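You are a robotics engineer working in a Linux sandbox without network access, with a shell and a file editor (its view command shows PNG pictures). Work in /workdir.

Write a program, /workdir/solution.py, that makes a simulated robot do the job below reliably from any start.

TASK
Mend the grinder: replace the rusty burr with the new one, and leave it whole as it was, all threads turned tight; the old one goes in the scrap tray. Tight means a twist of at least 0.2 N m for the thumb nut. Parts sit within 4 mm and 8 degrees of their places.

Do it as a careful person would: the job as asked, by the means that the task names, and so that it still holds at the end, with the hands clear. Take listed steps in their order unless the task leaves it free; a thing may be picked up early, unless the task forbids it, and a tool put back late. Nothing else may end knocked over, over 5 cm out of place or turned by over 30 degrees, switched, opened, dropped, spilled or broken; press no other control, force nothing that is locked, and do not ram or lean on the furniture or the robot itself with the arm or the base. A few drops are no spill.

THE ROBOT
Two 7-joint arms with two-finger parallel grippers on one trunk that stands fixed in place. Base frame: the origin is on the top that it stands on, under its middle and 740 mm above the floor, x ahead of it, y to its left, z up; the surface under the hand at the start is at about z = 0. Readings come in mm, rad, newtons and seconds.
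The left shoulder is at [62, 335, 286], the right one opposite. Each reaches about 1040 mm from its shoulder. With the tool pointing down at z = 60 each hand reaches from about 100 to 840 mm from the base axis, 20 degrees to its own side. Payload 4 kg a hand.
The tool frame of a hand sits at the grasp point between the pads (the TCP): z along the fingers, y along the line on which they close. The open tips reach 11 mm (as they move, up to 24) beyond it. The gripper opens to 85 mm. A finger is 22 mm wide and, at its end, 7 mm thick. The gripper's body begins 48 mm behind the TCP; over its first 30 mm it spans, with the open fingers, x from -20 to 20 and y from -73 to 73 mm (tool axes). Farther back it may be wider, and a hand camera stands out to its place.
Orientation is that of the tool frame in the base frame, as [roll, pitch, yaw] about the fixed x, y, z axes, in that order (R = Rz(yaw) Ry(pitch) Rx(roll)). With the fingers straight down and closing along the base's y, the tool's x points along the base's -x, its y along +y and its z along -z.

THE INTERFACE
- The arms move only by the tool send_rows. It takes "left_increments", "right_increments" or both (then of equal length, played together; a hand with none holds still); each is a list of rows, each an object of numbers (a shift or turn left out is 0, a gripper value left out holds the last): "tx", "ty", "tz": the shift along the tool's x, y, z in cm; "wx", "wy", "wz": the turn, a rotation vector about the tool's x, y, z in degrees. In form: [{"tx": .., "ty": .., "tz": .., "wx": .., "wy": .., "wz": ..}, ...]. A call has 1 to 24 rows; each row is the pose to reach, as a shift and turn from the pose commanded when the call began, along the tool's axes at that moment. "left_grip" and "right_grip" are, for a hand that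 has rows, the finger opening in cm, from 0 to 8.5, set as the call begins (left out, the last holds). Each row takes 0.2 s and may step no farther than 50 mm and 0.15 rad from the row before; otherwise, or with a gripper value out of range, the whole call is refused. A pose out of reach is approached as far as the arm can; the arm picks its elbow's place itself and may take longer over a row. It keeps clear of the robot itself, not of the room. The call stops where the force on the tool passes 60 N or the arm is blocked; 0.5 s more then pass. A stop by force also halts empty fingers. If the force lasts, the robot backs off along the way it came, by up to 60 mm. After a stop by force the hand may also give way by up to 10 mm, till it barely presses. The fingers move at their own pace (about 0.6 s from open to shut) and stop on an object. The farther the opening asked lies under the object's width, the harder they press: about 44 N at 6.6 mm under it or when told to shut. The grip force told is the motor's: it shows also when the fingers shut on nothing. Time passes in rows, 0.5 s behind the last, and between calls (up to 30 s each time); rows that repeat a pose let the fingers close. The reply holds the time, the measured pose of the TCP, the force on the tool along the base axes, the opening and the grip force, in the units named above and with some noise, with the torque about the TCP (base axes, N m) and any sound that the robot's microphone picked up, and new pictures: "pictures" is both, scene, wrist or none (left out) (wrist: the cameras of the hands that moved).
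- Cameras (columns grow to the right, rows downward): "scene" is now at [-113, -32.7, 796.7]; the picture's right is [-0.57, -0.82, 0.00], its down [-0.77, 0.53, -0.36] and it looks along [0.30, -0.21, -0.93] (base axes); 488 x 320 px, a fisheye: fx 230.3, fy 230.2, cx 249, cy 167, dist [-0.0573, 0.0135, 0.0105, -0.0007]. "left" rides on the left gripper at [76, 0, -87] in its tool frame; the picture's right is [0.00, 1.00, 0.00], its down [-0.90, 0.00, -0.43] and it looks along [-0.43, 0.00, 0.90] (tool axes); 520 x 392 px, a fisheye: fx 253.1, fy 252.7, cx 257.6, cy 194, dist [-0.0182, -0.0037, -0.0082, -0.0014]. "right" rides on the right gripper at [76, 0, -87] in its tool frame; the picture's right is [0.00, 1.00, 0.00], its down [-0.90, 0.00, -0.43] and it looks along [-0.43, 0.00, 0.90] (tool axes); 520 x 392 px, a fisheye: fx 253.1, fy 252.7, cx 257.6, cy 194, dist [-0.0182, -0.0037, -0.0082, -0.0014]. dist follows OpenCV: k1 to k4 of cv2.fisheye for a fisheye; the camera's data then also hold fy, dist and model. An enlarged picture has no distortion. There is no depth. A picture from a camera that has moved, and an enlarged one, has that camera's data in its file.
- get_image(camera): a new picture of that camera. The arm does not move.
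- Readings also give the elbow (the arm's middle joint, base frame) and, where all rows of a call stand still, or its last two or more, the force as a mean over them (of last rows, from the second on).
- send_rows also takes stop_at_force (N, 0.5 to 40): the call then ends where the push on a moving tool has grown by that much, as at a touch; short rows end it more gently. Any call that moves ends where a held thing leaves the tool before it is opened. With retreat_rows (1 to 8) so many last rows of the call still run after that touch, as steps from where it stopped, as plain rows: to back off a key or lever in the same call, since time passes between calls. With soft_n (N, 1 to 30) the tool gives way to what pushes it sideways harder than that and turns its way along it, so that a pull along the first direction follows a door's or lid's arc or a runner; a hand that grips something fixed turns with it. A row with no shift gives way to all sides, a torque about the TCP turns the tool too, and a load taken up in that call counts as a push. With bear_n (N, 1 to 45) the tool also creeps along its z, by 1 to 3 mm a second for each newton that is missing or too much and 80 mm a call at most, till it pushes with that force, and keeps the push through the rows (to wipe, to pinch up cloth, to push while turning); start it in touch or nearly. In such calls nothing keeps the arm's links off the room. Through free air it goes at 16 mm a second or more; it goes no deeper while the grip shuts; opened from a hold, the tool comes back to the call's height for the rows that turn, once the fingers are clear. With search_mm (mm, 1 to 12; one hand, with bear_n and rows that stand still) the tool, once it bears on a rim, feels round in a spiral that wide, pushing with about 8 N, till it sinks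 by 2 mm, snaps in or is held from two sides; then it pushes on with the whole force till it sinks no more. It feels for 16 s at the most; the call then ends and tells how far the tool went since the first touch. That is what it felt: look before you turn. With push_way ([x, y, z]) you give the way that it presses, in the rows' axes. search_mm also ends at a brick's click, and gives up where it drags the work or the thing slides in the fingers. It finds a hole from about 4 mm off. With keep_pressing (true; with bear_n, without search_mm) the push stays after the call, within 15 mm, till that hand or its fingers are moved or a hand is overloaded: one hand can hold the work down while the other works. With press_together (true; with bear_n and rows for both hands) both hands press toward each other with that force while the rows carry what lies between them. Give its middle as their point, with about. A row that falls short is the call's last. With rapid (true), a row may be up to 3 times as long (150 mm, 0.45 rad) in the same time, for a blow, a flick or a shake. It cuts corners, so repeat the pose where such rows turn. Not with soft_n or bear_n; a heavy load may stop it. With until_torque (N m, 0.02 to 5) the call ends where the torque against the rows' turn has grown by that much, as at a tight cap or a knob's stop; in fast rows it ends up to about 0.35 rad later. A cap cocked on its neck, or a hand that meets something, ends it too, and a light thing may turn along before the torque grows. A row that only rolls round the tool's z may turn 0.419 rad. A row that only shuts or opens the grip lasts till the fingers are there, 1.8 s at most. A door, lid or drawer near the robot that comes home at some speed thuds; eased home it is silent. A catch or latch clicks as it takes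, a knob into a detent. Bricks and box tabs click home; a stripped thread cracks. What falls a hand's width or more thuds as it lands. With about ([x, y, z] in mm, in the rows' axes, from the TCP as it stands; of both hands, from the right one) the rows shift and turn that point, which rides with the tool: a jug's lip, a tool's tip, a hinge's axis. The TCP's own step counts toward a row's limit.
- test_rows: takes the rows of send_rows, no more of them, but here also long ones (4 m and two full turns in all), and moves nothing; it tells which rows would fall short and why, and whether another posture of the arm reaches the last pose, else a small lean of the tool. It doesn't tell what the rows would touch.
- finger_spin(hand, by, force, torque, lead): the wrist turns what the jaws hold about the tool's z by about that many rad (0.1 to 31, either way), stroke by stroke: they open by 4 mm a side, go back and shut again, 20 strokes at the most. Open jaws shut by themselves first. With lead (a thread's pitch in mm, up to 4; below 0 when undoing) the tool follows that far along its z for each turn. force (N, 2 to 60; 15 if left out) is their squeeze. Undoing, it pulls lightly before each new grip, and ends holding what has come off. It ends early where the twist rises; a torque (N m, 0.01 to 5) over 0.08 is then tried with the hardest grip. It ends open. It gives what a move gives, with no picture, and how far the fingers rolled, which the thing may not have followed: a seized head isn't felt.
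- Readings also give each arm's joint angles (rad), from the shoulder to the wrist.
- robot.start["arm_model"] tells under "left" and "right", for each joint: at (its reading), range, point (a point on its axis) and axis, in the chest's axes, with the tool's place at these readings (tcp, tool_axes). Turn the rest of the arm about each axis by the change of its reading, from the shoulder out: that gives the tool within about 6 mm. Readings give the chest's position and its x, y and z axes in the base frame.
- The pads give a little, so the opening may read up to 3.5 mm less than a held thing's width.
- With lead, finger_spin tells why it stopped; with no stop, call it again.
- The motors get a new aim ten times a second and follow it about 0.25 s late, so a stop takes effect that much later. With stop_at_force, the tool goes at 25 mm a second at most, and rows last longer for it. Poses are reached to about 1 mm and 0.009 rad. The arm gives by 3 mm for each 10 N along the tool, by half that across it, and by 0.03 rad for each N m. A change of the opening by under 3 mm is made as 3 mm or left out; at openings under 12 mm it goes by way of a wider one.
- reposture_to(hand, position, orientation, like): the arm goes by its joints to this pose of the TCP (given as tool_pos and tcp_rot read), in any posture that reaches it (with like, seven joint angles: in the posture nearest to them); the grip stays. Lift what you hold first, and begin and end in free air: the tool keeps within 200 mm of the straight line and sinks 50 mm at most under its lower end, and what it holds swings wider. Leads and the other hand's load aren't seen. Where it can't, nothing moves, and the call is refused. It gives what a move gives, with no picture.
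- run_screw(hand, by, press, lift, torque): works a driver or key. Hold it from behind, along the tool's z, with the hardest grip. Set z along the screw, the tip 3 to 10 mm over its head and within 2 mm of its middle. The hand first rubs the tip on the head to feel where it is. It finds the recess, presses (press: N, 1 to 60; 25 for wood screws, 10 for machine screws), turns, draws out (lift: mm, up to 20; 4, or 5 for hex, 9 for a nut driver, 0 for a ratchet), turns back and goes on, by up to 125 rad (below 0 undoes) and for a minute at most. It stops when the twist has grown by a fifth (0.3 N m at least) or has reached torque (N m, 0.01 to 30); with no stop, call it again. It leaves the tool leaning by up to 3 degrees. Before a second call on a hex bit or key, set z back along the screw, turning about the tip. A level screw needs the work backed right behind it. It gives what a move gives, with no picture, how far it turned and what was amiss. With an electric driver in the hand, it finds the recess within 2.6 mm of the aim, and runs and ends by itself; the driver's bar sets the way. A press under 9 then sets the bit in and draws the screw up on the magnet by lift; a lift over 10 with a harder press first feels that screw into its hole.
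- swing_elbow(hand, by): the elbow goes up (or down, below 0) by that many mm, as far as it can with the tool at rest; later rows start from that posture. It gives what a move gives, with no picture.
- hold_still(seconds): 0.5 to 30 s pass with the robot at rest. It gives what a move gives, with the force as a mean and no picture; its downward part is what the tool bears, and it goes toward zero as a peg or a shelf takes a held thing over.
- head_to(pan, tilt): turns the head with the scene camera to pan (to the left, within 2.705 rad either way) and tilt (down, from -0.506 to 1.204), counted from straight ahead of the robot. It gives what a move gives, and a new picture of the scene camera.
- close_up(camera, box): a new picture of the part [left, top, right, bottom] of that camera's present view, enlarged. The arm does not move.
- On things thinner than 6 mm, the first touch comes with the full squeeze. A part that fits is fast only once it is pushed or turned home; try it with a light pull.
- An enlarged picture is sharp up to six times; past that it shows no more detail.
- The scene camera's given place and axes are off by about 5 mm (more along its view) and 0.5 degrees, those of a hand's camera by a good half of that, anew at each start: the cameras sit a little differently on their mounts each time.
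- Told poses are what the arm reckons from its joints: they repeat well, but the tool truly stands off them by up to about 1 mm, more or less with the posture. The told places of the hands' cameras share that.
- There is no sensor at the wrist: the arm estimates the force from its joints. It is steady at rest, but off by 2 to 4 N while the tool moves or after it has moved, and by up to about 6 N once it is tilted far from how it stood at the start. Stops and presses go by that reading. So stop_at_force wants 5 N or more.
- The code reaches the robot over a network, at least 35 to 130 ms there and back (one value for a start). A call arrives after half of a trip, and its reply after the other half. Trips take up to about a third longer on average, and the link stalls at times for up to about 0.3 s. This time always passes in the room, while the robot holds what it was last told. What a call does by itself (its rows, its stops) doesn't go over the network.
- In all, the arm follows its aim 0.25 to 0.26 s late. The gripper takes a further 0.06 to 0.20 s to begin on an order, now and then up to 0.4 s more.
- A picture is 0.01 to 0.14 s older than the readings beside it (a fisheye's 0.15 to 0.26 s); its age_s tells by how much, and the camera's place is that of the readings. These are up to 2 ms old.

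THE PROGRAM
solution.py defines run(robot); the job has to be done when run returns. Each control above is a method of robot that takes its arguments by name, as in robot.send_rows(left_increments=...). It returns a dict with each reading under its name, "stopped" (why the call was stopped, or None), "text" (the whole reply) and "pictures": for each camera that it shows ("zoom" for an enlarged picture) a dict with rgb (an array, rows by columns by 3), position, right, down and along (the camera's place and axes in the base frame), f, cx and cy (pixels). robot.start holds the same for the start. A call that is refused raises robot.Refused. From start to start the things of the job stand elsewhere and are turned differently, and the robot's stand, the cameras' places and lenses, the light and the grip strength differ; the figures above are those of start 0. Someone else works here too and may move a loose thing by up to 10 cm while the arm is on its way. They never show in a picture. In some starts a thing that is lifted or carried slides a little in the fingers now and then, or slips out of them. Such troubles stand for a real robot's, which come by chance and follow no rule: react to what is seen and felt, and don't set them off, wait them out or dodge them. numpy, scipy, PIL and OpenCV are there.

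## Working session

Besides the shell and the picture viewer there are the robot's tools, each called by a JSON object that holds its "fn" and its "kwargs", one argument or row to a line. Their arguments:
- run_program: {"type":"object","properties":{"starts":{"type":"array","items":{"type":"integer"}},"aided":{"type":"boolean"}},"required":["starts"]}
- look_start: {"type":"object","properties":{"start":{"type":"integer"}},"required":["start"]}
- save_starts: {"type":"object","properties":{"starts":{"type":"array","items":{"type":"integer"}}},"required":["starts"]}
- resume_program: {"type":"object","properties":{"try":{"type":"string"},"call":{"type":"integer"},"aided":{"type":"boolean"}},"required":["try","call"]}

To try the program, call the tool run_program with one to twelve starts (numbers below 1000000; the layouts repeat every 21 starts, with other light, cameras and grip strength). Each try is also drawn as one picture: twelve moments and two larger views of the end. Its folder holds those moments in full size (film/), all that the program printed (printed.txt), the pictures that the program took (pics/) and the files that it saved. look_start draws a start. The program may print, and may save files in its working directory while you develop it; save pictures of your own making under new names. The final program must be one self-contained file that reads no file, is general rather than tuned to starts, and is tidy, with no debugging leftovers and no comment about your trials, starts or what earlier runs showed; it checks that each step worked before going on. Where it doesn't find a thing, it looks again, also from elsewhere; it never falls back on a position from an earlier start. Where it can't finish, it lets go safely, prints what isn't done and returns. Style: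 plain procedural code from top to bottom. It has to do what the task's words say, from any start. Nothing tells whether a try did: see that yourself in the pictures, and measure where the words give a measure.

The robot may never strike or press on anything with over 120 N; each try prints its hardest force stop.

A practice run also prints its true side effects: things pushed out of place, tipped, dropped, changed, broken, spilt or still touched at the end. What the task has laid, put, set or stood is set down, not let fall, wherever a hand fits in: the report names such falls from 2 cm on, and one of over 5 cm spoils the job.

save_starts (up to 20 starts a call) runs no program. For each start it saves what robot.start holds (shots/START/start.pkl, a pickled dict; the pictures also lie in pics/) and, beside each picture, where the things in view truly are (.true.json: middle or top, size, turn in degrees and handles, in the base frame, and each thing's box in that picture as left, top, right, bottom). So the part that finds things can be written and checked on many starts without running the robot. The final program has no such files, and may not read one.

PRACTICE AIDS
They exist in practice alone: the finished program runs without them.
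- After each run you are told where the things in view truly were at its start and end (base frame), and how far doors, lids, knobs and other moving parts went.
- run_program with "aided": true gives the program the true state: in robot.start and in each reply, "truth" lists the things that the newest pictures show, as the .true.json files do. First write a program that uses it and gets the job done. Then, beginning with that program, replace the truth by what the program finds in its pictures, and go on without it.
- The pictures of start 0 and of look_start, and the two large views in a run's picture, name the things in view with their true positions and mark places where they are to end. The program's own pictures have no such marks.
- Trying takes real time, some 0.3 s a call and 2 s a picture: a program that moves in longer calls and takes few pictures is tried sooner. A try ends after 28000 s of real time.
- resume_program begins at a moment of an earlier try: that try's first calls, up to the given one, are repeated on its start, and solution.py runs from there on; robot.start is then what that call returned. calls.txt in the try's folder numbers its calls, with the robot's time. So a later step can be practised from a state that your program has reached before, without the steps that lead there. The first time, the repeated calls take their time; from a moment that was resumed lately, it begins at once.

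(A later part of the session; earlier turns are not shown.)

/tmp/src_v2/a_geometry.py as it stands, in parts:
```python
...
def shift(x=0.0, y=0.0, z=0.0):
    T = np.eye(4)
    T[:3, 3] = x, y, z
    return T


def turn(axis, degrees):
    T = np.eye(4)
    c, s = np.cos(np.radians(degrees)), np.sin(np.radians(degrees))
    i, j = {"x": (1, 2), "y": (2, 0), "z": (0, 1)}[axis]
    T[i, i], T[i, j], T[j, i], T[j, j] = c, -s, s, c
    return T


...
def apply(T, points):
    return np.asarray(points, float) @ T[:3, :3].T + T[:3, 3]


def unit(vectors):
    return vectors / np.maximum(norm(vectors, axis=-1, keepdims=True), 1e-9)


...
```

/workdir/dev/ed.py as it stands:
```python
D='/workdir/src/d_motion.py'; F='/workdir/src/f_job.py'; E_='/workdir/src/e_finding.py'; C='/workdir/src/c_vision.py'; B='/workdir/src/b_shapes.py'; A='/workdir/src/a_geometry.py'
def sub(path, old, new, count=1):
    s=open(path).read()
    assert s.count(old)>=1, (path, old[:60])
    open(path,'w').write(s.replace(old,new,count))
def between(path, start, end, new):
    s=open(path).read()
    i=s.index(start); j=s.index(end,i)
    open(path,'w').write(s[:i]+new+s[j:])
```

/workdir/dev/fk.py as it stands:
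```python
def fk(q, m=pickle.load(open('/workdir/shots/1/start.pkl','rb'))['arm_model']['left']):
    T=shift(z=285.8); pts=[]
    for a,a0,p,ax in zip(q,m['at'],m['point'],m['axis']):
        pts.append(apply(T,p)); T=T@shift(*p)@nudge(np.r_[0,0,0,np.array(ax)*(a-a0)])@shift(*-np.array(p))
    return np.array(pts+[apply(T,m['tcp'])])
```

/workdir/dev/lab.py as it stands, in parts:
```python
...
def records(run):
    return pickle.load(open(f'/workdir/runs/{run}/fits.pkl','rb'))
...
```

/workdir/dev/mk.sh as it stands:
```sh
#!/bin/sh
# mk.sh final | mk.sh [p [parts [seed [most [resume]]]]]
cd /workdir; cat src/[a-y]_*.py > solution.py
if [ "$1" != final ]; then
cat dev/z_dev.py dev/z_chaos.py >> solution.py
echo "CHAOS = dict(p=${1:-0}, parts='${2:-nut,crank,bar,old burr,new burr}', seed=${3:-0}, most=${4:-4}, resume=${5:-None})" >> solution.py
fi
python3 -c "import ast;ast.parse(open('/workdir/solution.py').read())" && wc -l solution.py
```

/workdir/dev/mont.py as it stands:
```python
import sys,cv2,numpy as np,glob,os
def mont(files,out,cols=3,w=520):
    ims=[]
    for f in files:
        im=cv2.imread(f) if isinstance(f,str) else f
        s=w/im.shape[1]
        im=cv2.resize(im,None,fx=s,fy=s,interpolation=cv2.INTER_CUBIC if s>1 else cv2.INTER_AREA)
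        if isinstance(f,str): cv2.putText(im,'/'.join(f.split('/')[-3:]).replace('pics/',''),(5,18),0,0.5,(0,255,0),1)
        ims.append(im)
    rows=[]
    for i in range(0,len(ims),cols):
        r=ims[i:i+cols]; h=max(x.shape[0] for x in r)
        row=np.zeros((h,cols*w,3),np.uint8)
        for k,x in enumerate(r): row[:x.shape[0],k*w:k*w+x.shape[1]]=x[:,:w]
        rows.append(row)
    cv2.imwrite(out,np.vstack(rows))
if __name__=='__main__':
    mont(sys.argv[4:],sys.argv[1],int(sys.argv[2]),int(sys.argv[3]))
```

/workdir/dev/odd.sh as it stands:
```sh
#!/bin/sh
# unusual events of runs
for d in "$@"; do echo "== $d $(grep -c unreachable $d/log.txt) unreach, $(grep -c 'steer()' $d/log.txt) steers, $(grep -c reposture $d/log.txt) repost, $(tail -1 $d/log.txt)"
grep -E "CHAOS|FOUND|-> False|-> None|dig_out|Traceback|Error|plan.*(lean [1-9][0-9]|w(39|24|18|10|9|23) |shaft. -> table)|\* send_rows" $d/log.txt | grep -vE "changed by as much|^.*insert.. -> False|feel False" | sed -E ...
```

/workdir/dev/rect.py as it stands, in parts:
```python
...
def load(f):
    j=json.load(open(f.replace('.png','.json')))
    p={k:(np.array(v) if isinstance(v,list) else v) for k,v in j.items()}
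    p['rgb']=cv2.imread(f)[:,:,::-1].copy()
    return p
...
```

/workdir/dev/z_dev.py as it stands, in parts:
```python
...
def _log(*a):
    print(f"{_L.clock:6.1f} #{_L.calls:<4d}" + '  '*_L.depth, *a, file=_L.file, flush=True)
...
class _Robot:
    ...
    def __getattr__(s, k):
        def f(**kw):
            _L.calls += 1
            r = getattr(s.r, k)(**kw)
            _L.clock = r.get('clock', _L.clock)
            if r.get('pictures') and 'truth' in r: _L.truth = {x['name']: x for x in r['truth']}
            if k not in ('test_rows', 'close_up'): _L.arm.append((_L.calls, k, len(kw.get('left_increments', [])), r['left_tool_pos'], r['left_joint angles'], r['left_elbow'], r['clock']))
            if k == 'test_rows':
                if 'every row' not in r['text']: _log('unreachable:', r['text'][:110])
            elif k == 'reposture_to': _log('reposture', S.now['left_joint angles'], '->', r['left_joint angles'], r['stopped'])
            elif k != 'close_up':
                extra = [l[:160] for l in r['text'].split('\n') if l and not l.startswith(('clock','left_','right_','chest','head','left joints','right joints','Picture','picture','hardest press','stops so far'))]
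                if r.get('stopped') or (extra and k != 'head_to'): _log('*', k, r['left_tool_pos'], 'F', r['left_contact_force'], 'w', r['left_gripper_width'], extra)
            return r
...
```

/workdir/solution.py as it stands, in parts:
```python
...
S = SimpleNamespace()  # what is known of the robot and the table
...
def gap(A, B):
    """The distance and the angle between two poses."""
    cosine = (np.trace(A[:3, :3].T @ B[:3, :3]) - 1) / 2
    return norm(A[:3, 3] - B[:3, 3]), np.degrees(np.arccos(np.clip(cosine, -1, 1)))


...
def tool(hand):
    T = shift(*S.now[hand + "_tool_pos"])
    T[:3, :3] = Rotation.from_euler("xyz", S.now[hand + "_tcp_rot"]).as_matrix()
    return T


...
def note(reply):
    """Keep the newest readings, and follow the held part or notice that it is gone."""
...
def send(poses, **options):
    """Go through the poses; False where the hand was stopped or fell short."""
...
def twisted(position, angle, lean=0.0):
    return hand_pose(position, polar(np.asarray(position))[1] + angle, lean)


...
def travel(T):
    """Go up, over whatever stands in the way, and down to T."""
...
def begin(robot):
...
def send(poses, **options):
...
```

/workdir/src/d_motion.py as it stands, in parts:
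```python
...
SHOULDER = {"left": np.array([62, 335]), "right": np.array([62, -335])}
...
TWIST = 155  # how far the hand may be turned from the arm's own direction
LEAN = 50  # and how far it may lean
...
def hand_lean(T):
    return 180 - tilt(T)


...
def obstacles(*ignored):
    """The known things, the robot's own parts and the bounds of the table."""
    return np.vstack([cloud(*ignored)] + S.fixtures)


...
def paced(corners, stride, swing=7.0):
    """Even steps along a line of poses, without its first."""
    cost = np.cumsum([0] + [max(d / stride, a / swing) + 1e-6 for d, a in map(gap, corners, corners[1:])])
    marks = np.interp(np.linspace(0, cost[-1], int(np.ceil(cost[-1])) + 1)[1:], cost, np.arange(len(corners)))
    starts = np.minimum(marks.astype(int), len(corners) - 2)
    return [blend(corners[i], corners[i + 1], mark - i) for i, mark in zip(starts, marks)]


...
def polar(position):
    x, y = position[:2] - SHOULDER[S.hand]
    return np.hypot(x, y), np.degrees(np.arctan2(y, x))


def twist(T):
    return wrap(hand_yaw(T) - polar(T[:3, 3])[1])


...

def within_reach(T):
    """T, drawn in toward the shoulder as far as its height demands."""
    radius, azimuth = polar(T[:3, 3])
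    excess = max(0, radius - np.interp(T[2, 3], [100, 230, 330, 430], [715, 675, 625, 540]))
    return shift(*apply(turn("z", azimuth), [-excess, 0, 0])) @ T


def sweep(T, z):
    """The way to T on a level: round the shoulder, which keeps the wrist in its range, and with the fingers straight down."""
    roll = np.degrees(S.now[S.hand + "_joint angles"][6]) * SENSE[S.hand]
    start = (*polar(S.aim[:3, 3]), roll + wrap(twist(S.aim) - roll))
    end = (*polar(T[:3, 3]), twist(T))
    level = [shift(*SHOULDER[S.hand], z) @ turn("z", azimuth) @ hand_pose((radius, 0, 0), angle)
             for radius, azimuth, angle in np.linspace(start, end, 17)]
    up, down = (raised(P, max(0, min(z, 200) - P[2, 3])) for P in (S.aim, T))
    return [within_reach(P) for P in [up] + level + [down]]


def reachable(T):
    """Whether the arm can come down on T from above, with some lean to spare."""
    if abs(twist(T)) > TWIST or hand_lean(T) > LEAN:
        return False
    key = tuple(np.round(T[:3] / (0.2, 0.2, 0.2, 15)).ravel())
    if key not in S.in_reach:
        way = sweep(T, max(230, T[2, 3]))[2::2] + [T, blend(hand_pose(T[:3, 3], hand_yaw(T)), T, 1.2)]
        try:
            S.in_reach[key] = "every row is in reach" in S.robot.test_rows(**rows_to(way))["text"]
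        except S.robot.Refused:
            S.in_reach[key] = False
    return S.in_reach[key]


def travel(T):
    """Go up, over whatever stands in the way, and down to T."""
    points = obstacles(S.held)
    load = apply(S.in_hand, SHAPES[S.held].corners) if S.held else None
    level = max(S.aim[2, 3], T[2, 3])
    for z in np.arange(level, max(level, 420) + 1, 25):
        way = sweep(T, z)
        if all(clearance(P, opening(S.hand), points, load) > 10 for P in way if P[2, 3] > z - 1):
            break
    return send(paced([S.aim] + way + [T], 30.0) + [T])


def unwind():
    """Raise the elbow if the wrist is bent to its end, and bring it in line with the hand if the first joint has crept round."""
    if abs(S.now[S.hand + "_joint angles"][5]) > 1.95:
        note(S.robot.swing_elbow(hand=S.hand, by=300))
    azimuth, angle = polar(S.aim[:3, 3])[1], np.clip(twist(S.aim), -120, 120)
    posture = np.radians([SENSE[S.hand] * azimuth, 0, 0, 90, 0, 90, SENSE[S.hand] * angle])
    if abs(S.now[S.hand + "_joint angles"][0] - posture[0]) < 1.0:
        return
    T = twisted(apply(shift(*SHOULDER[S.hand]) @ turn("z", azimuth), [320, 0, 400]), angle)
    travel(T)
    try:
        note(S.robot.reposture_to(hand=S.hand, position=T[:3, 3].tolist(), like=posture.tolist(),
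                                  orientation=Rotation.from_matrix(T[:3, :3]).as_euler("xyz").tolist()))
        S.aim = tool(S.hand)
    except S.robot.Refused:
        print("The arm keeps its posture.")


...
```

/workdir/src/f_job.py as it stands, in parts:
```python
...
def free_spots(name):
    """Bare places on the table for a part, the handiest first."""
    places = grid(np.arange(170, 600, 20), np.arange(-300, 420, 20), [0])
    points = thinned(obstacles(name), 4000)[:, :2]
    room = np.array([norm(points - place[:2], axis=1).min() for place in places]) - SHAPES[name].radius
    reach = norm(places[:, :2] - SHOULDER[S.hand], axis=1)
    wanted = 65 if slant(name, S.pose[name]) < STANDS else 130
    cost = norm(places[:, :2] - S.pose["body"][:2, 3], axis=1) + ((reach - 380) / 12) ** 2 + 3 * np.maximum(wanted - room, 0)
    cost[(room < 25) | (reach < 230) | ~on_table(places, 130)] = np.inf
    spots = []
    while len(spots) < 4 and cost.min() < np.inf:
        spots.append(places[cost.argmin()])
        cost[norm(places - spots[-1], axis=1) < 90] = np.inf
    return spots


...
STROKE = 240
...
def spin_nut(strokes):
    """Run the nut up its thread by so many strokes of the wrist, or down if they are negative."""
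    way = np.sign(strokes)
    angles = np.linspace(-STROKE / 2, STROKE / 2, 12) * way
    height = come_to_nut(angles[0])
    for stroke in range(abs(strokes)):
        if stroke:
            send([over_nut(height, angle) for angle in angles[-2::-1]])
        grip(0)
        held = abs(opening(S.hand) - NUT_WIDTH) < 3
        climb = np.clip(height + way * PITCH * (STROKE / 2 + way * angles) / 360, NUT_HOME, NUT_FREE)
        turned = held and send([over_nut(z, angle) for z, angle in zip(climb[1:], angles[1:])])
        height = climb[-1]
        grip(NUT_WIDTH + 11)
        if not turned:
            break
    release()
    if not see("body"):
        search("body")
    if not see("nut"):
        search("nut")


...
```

```bash
cd /workdir && N=20 dev/odd.sh runs/025_*; cat > dev/arm.py <<'E'
exec(open('dev/lab.py').read()); exec(open('dev/fk.py').read())
def arm(run):
    A=pickle.load(open(f'runs/{run}/arm.pkl','rb')); table=records(run)[-1]['table']; out=[]
    for call,k,n,p,q,e,clock in A:
        w=fk(q)[5]; d=unit(w[:2]-SHOULDER['left']); r=np.array(e[:2])-SHOULDER['left']
        out.append((call,k,n,np.array(p),np.array(q),np.array(e),d[0]*r[1]-d[1]*r[0],d@r,-(table[:,:2]@e[:2]+table[:,2]).max(),np.arctan2(d[1],d[0]),clock))
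    return out
if __name__=='__main__':
    run=sys.argv[1]; lo,hi=(int(sys.argv[2]),int(sys.argv[3])) if len(sys.argv)>2 else (0,9999)
    last=None
    for call,k,n,p,q,e,side,fwd,room,az,clock in arm(run):
        if lo<=call<=hi and (last is None or norm(q-last)>0.15 or k!='send_rows'): print(call,k[:6],n,p.round().astype(int),q.round(1),'side',round(side),'fwd',round(fwd),'room',round(room),'off',round(q[0]+az,1))
        last=q
E
python3 dev/arm.py 025_start43 0 200
```

```text
== runs/025_start43 0 unreach, 4 steers, 1 repost,  602.0 #357  cpu 42
#157 * [241.8, 194, 159.1] w 40.3 ['the left forearm leant on something, up to 64 N', 'r4 the arm was blocked (forearm on somethin
#157 pick(old burr,22) -> False w=40.3
#158 * [236.5, 188.9, 198.8] w 40.7 ['the left forearm leant on something, up to 65 N', 'r3 the arm was blocked (forearm on someth
== runs/025_start44 0 unreach, 4 steers, 2 repost,  561.6 #359  cpu 39
#233 plan(crank,shaft) -> shaft w22 lean 15 twist -84
1 send_r 0 [440 134 337] [ 0.   0.3 -0.6  1.4  0.2  1.4  2.5] side 60 fwd 121 room 183 off -0.4
3 send_r 24 [368 306 419] [-0.1 -0.  -0.2  1.5 -0.   1.6  0.5] side 0 fwd -5 room 181 off -0.2
4 send_r 6 [341 335 420] [-0.2 -0.1 -0.2  1.6 -0.   1.6  0. ] side -6 fwd -34 room 188 off -0.2
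6 head_t 0 [341 335 420] [-0.2 -0.1 -0.2  1.6 -0.   1.6  0. ] side -6 fwd -34 room 188 off -0.2
12 send_r 24 [285 -12 376] [ 0.5  0.3 -0.8  1.4  0.2  1.6  1.5] side 67 fwd 106 room 232 off -0.5
13 send_r 5 [285 -12 256] [ 0.5  0.4 -0.7  1.7  0.3  1.2  1.5] side 81 fwd 131 room 245 off -0.5
19 send_r 16 [287  -3 257] [ 0.7  0.3 -0.4  1.7  0.1  1.2 -0.1] side 36 fwd 119 room 258 off -0.3
25 send_r 16 [291  -7 257] [ 0.9  0.3 -0.   1.7  0.   1.2 -1.7] side 7 fwd 123 room 278 off -0.0
31 send_r 12 [ 390 -181  148] [ 1.   0.8  0.   1.1 -0.   1.2 -2.1] side -3 fwd 316 room 447 off 0.0
34 send_r 13 [548  83 125] [ 0.6  0.7  0.2  1.4 -0.1  1.  -2. ] side -23 fwd 280 room 327 off 0.1
37 send_r 24 [415  16 240] [ 0.4  0.5 -0.4  1.5  0.2  1.2 -0.1] side 56 fwd 186 room 263 off -0.3
38 send_r 20 [291  -4 240] [ 0.2  0.5 -1.1  1.7  0.5  1.2  1.6] side 135 fwd 145 room 223 off -0.7
45 send_r 11 [290  -4 190] [ 1.9  0.9  1.6  1.9 -0.9  1.4 -1.1] side -253 fwd 227 room 199 off 0.9
47 send_r 11 [291  -4 190] [ 0.2  0.9 -1.5  1.8  0.9  1.4  1.2] side 246 fwd 219 room 221 off -0.8
49 send_r 11 [290  -5 190] [ 1.9  0.9  1.6  1.9 -0.9  1.4 -1.1] side -252 fwd 226 room 200 off 0.9
51 send_r 11 [291  -4 191] [ 0.2  0.9 -1.5  1.8  0.9  1.4  1.2] side 246 fwd 218 room 220 off -0.8
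53 send_r 11 [291  -4 191] [ 1.9  0.9  1.6  1.9 -0.9  1.4 -1.1] side -253 fwd 225 room 198 off 0.9
55 send_r 11 [290  -4 191] [ 0.2  0.9 -1.5  1.8  0.9  1.4  1.2] side 246 fwd 218 room 220 off -0.8
57 send_r 11 [290  -4 192] [ 1.9  0.9  1.6  1.9 -0.9  1.4 -1.1] side -253 fwd 224 room 198 off 0.9
59 send_r 11 [291  -4 192] [ 0.1  0.9 -1.5  1.8  0.9  1.4  1.2] side 246 fwd 218 room 218 off -0.8
61 send_r 11 [290  -4 193] [ 1.9  0.9  1.6  1.8 -0.9  1.4 -1.1] side -251 fwd 224 room 198 off 0.9
63 send_r 11 [290  -4 192] [ 0.2  0.9 -1.5  1.8  0.9  1.4  1.2] side 246 fwd 218 room 219 off -0.8
65 send_r 11 [291  -4 193] [ 1.9  0.9  1.6  1.9 -0.9  1.4 -1.1] side -252 fwd 223 room 198 off 0.9
67 send_r 11 [292  -4 193] [ 0.1  0.9 -1.5  1.8  0.9  1.4  1.2] side 246 fwd 219 room 219 off -0.8
69 send_r 11 [290  -4 194] [ 1.9  0.9  1.6  1.8 -0.9  1.4 -1.1] side -251 fwd 224 room 198 off 0.9
71 send_r 11 [291  -4 194] [ 0.2  0.9 -1.5  1.8  0.9  1.4  1.2] side 245 fwd 217 room 219 off -0.8
73 send_r 11 [290  -5 194] [ 1.9  0.9  1.6  1.8 -0.9  1.4 -1.1] side -251 fwd 224 room 198 off 0.9
75 send_r 11 [291  -4 194] [ 0.2  0.9 -1.5  1.8  0.9  1.4  1.2] side 245 fwd 218 room 219 off -0.8
77 send_r 11 [290  -4 195] [ 1.9  0.9  1.6  1.8 -0.9  1.4 -1.1] side -251 fwd 222 room 198 off 0.9
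79 send_r 11 [291  -4 195] [ 0.2  0.9 -1.5  1.8  0.9  1.4  1.2] side 245 fwd 217 room 219 off -0.8
81 send_r 11 [291  -4 195] [ 1.9  0.9  1.6  1.8 -0.9  1.4 -1.1] side -251 fwd 222 room 198 off 0.9
84 send_r 5 [291  -4 255] [ 1.9  0.8  1.7  1.7 -0.8  1.6 -1.2] side -240 fwd 205 room 198 off 0.9
92 send_r 18 [290  -5 256] [ 1.8  0.5  1.2  1.7 -0.5  1.3  0.4] side -140 fwd 142 room 246 off 0.8
102 send_r 11 [ 170 -100   71] [ 1.8  0.8  0.8  1.9 -0.7  0.8  0.7] side -142 fwd 259 room 207 off 0.5
107 send_r 5 [ 170 -100   84] [ 1.9  0.7  0.8  1.9 -0.7  0.9  0.7] side -142 fwd 253 room 206 off 0.5
113 send_r 13 [291  -4 239] [ 1.6  0.4  0.8  1.7 -0.3  1.2  1.5] side -86 fwd 136 room 287 off 0.6
123 send_r 24 [129 105 186] [ 2.  -0.   0.7  2.3  0.   0.8  2. ] side 3 fwd 7 room 187 off 0.7
124 send_r 5 [128 104  70] [ 1.7  0.4  0.5  2.5 -0.5  0.3  2.5] side -53 fwd 152 room 273 off 0.4
126 send_r 3 [128 104  41] [ 1.2  0.5 -0.2  2.5  0.5  0.2  1.4] side 28 fwd 193 room 358 off -0.1
127 send_r 9 [128 104  26] [ 0.8  0.7 -0.7  2.5  1.4  0.4  0.5] side 128 fwd 221 room 357 off -0.5
129 send_r 5 [127 104  85] [ 0.5  0.5 -1.   2.5  0.9  0.6  1. ] side 145 fwd 139 room 274 off -0.8
135 send_r 24 [291  -4 287] [ 0.2  0.5 -1.1  1.6  0.4  1.3  0.7] side 128 fwd 131 room 216 off -0.8
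136 send_r 3 [290  -4 228] [ 0.3  0.5 -1.1  1.7  0.5  1.2  0.7] side 137 fwd 151 room 227 off -0.7
144 send_r 12 [291  -4 214] [ 0.3  0.5 -1.   1.8  0.5  1.1  0.7] side 140 fwd 157 room 229 off -0.7
146 send_r 13 [250 201  71] [ 0.   0.5 -0.8  2.5  0.8  0.4  0.5] side 108 fwd 149 room 176 off -0.6
148 send_r 3 [250 201  40] [ 0.   0.6 -0.8  2.5  1.3  0.4  0.1] side 136 fwd 197 room 181 off -0.6
149 send_r 9 [251 201  26] [-0.2  1.3 -1.5  2.5  1.4  1.3 -0.2] side 303 fwd 257 room 76 off -0.8
151 send_r 5 [250 201  86] [-0.3  1.1 -1.7  2.5  1.2  1.3 -0.1] side 304 fwd 215 room 51 off -0.9
157 send_r 15 [242 194 159] [-0.4  1.1 -2.   2.4  0.9  1.4  0. ] side 310 fwd 188 room 35 off -1.0
158 send_r 13 [236 189 199] [-0.4  1.1 -2.1  2.3  0.8  1.6  0. ] side 311 fwd 184 room 38 off -1.0
159 repost 0 [314 137 400] [ 0.5  0.  -0.1  1.5  0.   1.6  1.4] side 2 fwd 7 room 184 off -0.1
163 send_r 14 [292  -5 209] [ 0.9  0.3 -0.1  1.8  0.   1.   0.3] side 12 fwd 143 room 291 off -0.1
171 send_r 24 [291  -5 243] [ 0.9  0.3 -0.1  1.7  0.   1.1  0.4] side 15 fwd 124 room 274 off -0.1
173 send_r 16 [554  92 104] [ 0.4  0.8  0.   1.4 -0.   1.   0.7] side 2 fwd 289 room 302 off -0.0
179 send_r 5 [553  92 116] [ 0.5  0.7  0.   1.4 -0.   1.   0.7] side 0 fwd 283 room 302 off 0.0
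185 send_r 12 [ 405 -175  116] [ 1.   0.9  0.1  1.1 -0.1  1.2 -0.1] side -18 fwd 327 room 435 off 0.1
193 send_r 14 [292  -5 254] [ 1.   0.3  0.1  1.7 -0.   1.2  0.1] side -6 fwd 121 room 283 off 0.1
200 send_r 24 [291  -6 177] [ 1.   0.4  0.1  1.8 -0.   0.9  0.1] side -5 fwd 158 room 314 off 0.0
```

```bash
cd /workdir && cat src/[a-y]_*.py > solution.py && cat >> solution.py <<'E'

def run(robot):
    begin(robot)
    def side():
        r = np.array(S.now['left_elbow'][:2]) - SHOULDER['left']; d = unit(tool('left')[:2, 3] - SHOULDER['left'])
        return round(d[0]*r[1]-d[1]*r[0])
    def say(*a): print(*a, 'side', side(), np.round(S.now['left_joint angles'], 1).tolist(), 'ez', round(S.now['left_elbow'][2]), 't', round(S.now['clock'], 1))
    def swing():
        T = tool('left'); note(robot.swing_elbow(hand='left', by=300)); say('swing', np.round(gap(T, tool('left')), 1).tolist(), [l for l in S.now['text'].split('\n') if 'elbow' in l and not l.startswith(('left_', 'right_'))])
    p = (290, -4, 250)
    travel(twisted(p, 120)); say('there'); swing()
    for n in (24, 20, 16, 11):
        A = np.linspace(120, -120, n + 1)
        send([twisted(p, a) for a in A[1:]]); say(n, 'fwd')
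        send([twisted(p, a) for a in A[-2::-1]]); say(n, 'back')
    swing()
    p = (204, 109, 250)
    travel(twisted(p, 120)); say('there'); swing()
    for n in (24, 20, 11):
        A = np.linspace(120, -120, n + 1)
        send([twisted(p, a) for a in A[1:]]); say(n, 'fwd')
        send([twisted(p, a) for a in A[-2::-1]]); say(n, 'back')
    swing()
    travel(twisted((170, 120, 300), 0)); say('near'); swing()
    travel(twisted((170, 120, 100), 0)); say('near low'); swing()
    travel(twisted((330, -100, 300), 0)); say('far'); swing()
E
```

```text
(no output)
```

{"fn": "run_program", "kwargs": {
  "starts": [43],
  "aided": true
}}

```text
start 43: the program ran to its end; ended at 106 s after 30 calls; force stops 0; side effects: none; picture: runs/026_start43/film.png
truly, at the start (base frame, mm): coffee grinder middle [293.0, -6.0, 88.0], turned 57.0 degrees; new burr middle [404.0, -175.0, 24.0], turned 126.0 degrees; bridge bar middle [290.0, -5.0, 148.0], turned 57.0 degrees; grinder crank middle [313.0, 31.0, 174.0], turned 57.0 degrees; thumb nut middle [290.0, -5.0, 173.0], turned 57.0 degrees; rusty burr middle [290.0, -5.0, 118.0], turned 57.0 degrees; scrap top [552.0, 92.0, 4.0], turned 11.0 degrees; leaflet middle [575.0, 270.0, 133.0], turned -1.0 degrees; scrap tray middle [552.0, 92.0, 13.0], turned 11.0 degrees
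truly, at the end (base frame, mm): coffee grinder middle [293.0, -6.0, 88.0], turned 57.0 degrees; new burr middle [404.0, -175.0, 24.0], turned 126.0 degrees; bridge bar middle [290.0, -5.0, 148.0], turned 57.0 degrees; grinder crank middle [313.0, 31.0, 174.0], turned 57.0 degrees; thumb nut middle [290.0, -5.0, 173.0], turned 57.0 degrees; rusty burr middle [290.0, -5.0, 118.0], turned 57.0 degrees; scrap top [552.0, 92.0, 4.0], turned 11.0 degrees; scrap tray middle [552.0, 92.0, 13.0], turned 11.0 degrees
there side 55 [0.6, 0.3, -0.5, 1.7, 0.2, 1.2, -2.3] ez 685 t 18.9
swing [0.2, 0.0] [] side 19 [0.8, 0.3, -0.2, 1.7, 0.1, 1.1, -2.1] ez 689 t 20.5
24 fwd side 134 [0.2, 0.5, -1.1, 1.7, 0.5, 1.2, 1.7] ez 658 t 26.0
24 back side 13 [0.9, 0.3, -0.1, 1.7, 0.0, 1.1, -2.1] ez 689 t 31.4
20 fwd side 135 [0.2, 0.5, -1.1, 1.7, 0.5, 1.2, 1.7] ez 659 t 36.1
20 back side 14 [0.9, 0.3, -0.1, 1.7, 0.0, 1.1, -2.1] ez 689 t 40.8
16 fwd side 219 [0.1, 0.8, -1.5, 1.7, 0.8, 1.4, 1.3] ez 594 t 45.0
16 back side -118 [1.7, 0.4, 1.1, 1.7, -0.4, 1.2, -1.7] ez 668 t 49.0
11 fwd side 247 [0.1, 0.9, -1.7, 1.7, 0.9, 1.6, 1.2] ez 551 t 52.8
11 back side -210 [1.9, 0.7, 1.6, 1.7, -0.7, 1.4, -1.3] ez 608 t 56.5
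swing [0.7, 0.3] [] side -70 [1.5, 0.3, 0.7, 1.7, -0.2, 1.2, -1.8] ez 683 t 58.9
there side 17 [1.7, -0.1, 0.7, 2.1, 0.0, 1.1, -2.1] ez 706 t 60.8
swing [0.4, 0.0] [] side 16 [1.7, -0.1, 0.7, 2.1, 0.0, 1.1, -2.1] ez 706 t 61.7
24 fwd side 40 [2.1, -0.1, 1.0, 2.1, 0.1, 1.1, 2.0] ez 704 t 67.2
24 back side 17 [1.7, -0.1, 0.7, 2.1, 0.0, 1.1, -2.1] ez 706 t 72.6
20 fwd side 52 [2.2, -0.2, 1.1, 2.1, 0.2, 1.1, 1.9] ez 703 t 77.4
20 back side 2 [1.0, -0.0, 0.0, 2.1, 0.0, 1.1, -2.1] ez 706 t 82.2
11 fwd side 103 [2.5, -0.3, 1.3, 2.1, 0.3, 1.1, 1.8] ez 693 t 86.8
11 back side 0 [1.0, -0.0, -0.0, 2.1, -0.0, 1.1, -2.1] ez 706 t 91.5
swing [0.1, 0.3] [] side 0 [1.0, -0.0, -0.0, 2.1, -0.0, 1.1, -2.1] ez 706 t 92.4
near side 8 [1.2, -0.2, 0.1, 2.0, 0.0, 1.3, 0.0] ez 702 t 97.2
swing [0.2, 0.2] [] side 8 [1.2, -0.2, 0.1, 2.0, 0.0, 1.3, 0.0] ez 702 t 98.2
near low side -9 [1.2, 0.2, 0.1, 2.5, -0.1, 0.4, 0.1] ez 694 t 100.4
swing [0.2, 0.1] [] side -8 [1.2, 0.2, 0.1, 2.5, -0.1, 0.4, 0.1] ez 694 t 101.4
far side -22 [1.1, 0.5, 0.2, 1.2, -0.1, 1.4, 0.1] ez 657 t 105.4
swing [0.5, 0.1] [] side -22 [1.1, 0.5, 0.2, 1.2, -0.1, 1.4, 0.1] ez 657 t 106.4
```

```bash
cd /workdir && cat > /tmp/t.py <<'E'
exec(open('dev/lab.py').read())
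seen={}
for d in sorted(glob.glob('runs/019_*')+glob.glob('runs/02[0-4]_*')):
    if os.path.exists(d+'/fits.pkl'):
        r=records(d[5:])
        if r: seen[int(d.split('start')[1])%21]=r[-1]
for k,r in sorted(seen.items()):
    t=r['table']; o=[]
    for a in (90,45,0,135,180):
        u=np.array([np.cos(np.radians(a)),np.sin(np.radians(a))]); s=np.arange(0,900,5.)
        p=SHOULDER['left']+s[:,None]*u; inside=(p@t[:,:2].T+t[:,2]<0).all(1); o.append(int(s[inside].max()))
    print(k,o,'body',r['pose']['body'][:2,3].round(),'leaflet',r['pose'].get('leaflet',np.eye(4))[:2,3].round())
E
python3 /tmp/t.py
```

```text
0 [255, 555, 700, 260, 185] body [259. 124.] leaflet [572. -39.]
1 [180, 250, 725, 255, 280] body [290.  -4.] leaflet [564. 259.]
2 [260, 560, 755, 205, 145] body [205. 108.] leaflet [616.  23.]
3 [260, 555, 690, 265, 190] body [198. 152.] leaflet [ 594. -155.]
4 [255, 555, 735, 200, 140] body [249. 116.] leaflet [ 650. -101.]
5 [255, 555, 735, 195, 140] body [322. 175.] leaflet [ 668. -109.]
6 [255, 545, 745, 195, 135] body [428. 227.] leaflet [ 674. -105.]
7 [255, 555, 700, 260, 185] body [291. 227.] leaflet [573. -55.]
8 [255, 455, 690, 270, 195] body [308. 163.] leaflet [ 590. -154.]
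9 [260, 560, 670, 270, 240] body [281. 256.] leaflet [432. -79.]
10 [260, 560, 690, 265, 190] body [304. 200.] leaflet [502.  -4.]
11 [260, 560, 770, 185, 130] body [395. 142.] leaflet [618. -44.]
12 [255, 555, 680, 270, 200] body [416. 234.] leaflet [ 474. -177.]
13 [255, 555, 765, 195, 135] body [404.  56.] leaflet [647. -73.]
14 [260, 560, 690, 270, 195] body [264. 199.] leaflet [ 538. -128.]
15 [260, 560, 740, 200, 140] body [312. 233.] leaflet [543. -71.]
16 [255, 495, 690, 255, 185] body [242. -58.] leaflet [ 499. -245.]
17 [255, 555, 755, 190, 135] body [337. 186.] leaflet [664. -77.]
18 [260, 525, 755, 190, 135] body [396.  86.] leaflet [685. -92.]
19 [260, 470, 710, 260, 185] body [365. 116.] leaflet [ 606. -154.]
20 [260, 545, 755, 200, 140] body [362. 194.] leaflet [ 644. -190.]
```

```bash
cd /workdir && cat src/[a-y]_*.py > solution.py && cat >> solution.py <<'E'

def run(robot):
    begin(robot)
    def say(*a):
        D = inv(S.aim) @ tool('left')
        print(*a, np.round(D[:3, 3], 1).tolist(), np.round(Rotation.from_matrix(D[:3, :3]).as_rotvec(degrees=True), 2).tolist())
    p = (290, -4, 250)
    travel(twisted(p, 120)); say('there')
    for k in range(4):
        A = np.linspace(120, -120, 12)
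        send([twisted(p, a) for a in A[1:]]); send([S.aim] * 2); say('fwd')
        note(robot.swing_elbow(hand='left', by=300)); say('swing')
        if k == 0: print(S.now['text'])
        send([twisted(p, a) for a in np.linspace(-120, 120, 24)] + [twisted(p, 120)]); say('back')
E
```

```text
(no output)
```

{"fn": "run_program", "kwargs": {
  "starts": [43],
  "aided": true
}}

```text
start 43: the program ran to its end; ended at 77 s after 25 calls; force stops 0; side effects: none; picture: runs/027_start43/film.png
truly, at the start (base frame, mm): coffee grinder middle [293.0, -6.0, 88.0], turned 57.0 degrees; new burr middle [404.0, -175.0, 24.0], turned 126.0 degrees; bridge bar middle [290.0, -5.0, 148.0], turned 57.0 degrees; grinder crank middle [313.0, 31.0, 174.0], turned 57.0 degrees; thumb nut middle [290.0, -5.0, 173.0], turned 57.0 degrees; rusty burr middle [290.0, -5.0, 118.0], turned 57.0 degrees; scrap top [552.0, 92.0, 4.0], turned 11.0 degrees; leaflet middle [575.0, 270.0, 133.0], turned -1.0 degrees; scrap tray middle [552.0, 92.0, 13.0], turned 11.0 degrees
truly, at the end (base frame, mm): coffee grinder middle [293.0, -6.0, 88.0], turned 57.0 degrees; new burr middle [404.0, -175.0, 24.0], turned 126.0 degrees; bridge bar middle [290.0, -5.0, 148.0], turned 57.0 degrees; grinder crank middle [313.0, 31.0, 174.0], turned 57.0 degrees; thumb nut middle [290.0, -5.0, 173.0], turned 57.0 degrees; rusty burr middle [290.0, -5.0, 118.0], turned 57.0 degrees; scrap top [552.0, 92.0, 4.0], turned 11.0 degrees; scrap tray middle [552.0, 92.0, 13.0], turned 11.0 degrees; leaflet middle [575.0, 270.0, 133.0], turned -1.0 degrees
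there [-0.2, -0.4, 0.3] [-0.09, -0.0, 0.15]
fwd [0.4, 0.5, 0.4] [0.21, -0.0, -0.18]
swing [0.7, 0.4, 0.1] [0.03, -0.11, -0.06]
clock: 27.0
left_tool_pos: [289.3, -3.6, 249.9]
left_tcp_rot: [-3.141, 0.002, -3.072]
left_contact_force: [0.6, -0.6, -0.5]
left_moment: [0.18, -0.05, 0.03]
left_gripper_width: 85.3
left_grasp_force: 0.1
left_joint angles: [0.496, 0.354, -0.637, 1.695, 0.229, 1.166, 1.878]
left_elbow: [187.9, 268.1, 681.9]
left hand out of reach, approached as far as the arm can: row 1
right_tool_pos: [342.2, -335.0, 420.0]
right_tcp_rot: [-3.138, -0.002, 0.002]
right_contact_force: [-0.1, 0.3, 1.8]
right_moment: [0.11, -0.04, 0.01]
right_gripper_width: 85.3
right_grasp_force: 0.0
right_joint angles: [-0.182, -0.072, -0.14, 1.566, -0.014, 1.648, 0.044]
right_elbow: [27.9, -330.0, 705.1]
chest position: [0.2, -0.0, 286.0]
chest axes: [[1.0, 0.0, 0.0], [0.0, 1.0, 0.0], [0.0, 0.0, 1.0]]
head pan, tilt: [-0.621, 1.201]
back [0.1, -0.4, 0.1] [-0.03, -0.11, 0.15]
fwd [0.1, 0.0, 0.3] [-0.03, -0.11, 0.05]
swing [0.1, 0.0, 0.2] [-0.03, -0.11, 0.05]
back [-0.2, -0.4, 0.2] [0.09, -0.0, -0.02]
fwd [0.3, -0.2, 0.0] [0.15, 0.0, 0.05]
swing [0.5, 0.0, -0.1] [0.03, 0.0, 0.05]
back [0.4, -0.4, 0.2] [-0.02, 0.11, 0.1]
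fwd [-0.0, 0.1, 0.2] [0.21, -0.11, -0.06]
swing [-0.1, -0.1, -0.3] [0.09, -0.11, 0.05]
back [0.3, -0.0, 0.5] [-0.09, -0.11, 0.21]
```

```bash
cd /workdir && cat > /tmp/e.py <<'E'
exec(open('dev/ed.py').read())
between(D,'def within_reach(T):','def sweep(','''def wrist(T):
    return apply(T, (0, 0, -309))


def cramped(T):
    """How much too near the shoulder the hand is at T; the elbow would have to give way sideways."""
    return max(0, np.interp(wrist(T)[2], [330, 420, 490], [275, 245, 190]) - polar(wrist(T))[0])


def within_reach(T):
    """T, moved toward the shoulder or away from it as far as its height demands."""
    radius, azimuth = polar(T[:3, 3])
    excess = max(0, radius - np.interp(T[2, 3], [100, 230, 330, 430], [715, 675, 625, 540]))
    return shift(*apply(turn("z", azimuth), [cramped(T) - excess, 0, 0])) @ T


''')
sub(D,'if abs(twist(T)) > TWIST or hand_lean(T) > LEAN:\n        return False','if abs(twist(T)) > TWIST or hand_lean(T) > LEAN or cramped(T) > 20:\n        return False')
sub(D,'def travel(T):','''def raise_elbow():
    """Put the elbow upright, clear of the walls, if it has crept sideways or the wrist is bent to its end."""
    radius, azimuth = polar(np.array(S.now[S.hand + "_elbow"]))
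    aside = radius * np.sin(np.radians(azimuth - polar(wrist(S.aim))[1]))
    if abs(aside) > 90 or abs(S.now[S.hand + "_joint angles"][5]) > 1.95:
        note(S.robot.swing_elbow(hand=S.hand, by=300))


def travel(T):''')
sub(D,'''    points = obstacles(S.held)
    load =''','''    raise_elbow()
    points = obstacles(S.held)
    load =''')
sub(D,'''    return send(paced([S.aim] + way + [T], 30.0) + [T])
''','''    arrived = send(paced([S.aim] + way + [T], 30.0) + [T])
    raise_elbow()
    return arrived
''')
sub(D,'''    """Raise the elbow if the wrist is bent to its end, and bring it in line with the hand if the first joint has crept round."""
    if abs(S.now[S.hand + "_joint angles"][5]) > 1.95:
        note(S.robot.swing_elbow(hand=S.hand, by=300))
''','''    """Bring the arm in line with the hand if its first joint has crept round."""
    raise_elbow()
''')
sub(F,'(reach < 230)','(reach < 280)')
sub(F,'np.linspace(-STROKE / 2, STROKE / 2, 12)','np.linspace(-STROKE / 2, STROKE / 2, 21)')
Z='/workdir/dev/z_dev.py'
sub(Z,"            elif k != 'close_up':","            elif k == 'swing_elbow': _log('swing', S.now['left_elbow'], '->', r['left_elbow'], r['stopped'])\n            elif k != 'close_up':")
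E
python3 /tmp/e.py; cat > dev/armsum.py <<'E'
import sys; runs=sys.argv[1:]; __name__='x'
exec(open('dev/arm.py').read())
for d in runs:
    A=arm(d.split('/')[-1])[5:]
    s=max(A,key=lambda a:abs(a[6])); y=max(A,key=lambda a:a[5][1]); j=max(A,key=lambda a:a[4][3]); x=min(A,key=lambda a:a[5][0])
    print(d.split('/')[-1],f"side {s[6]:.0f}#{s[0]} y {y[5][1]:.0f}#{y[0]} x {x[5][0]:.0f}#{x[0]} J4 {j[4][3]:.2f}#{j[0]} swings {sum(a[1]=='swing_elbow' for a in A)} repost {sum(a[1]=='reposture_to' for a in A)}")
E
dev/mk.sh
```

```text
1612 solution.py
```

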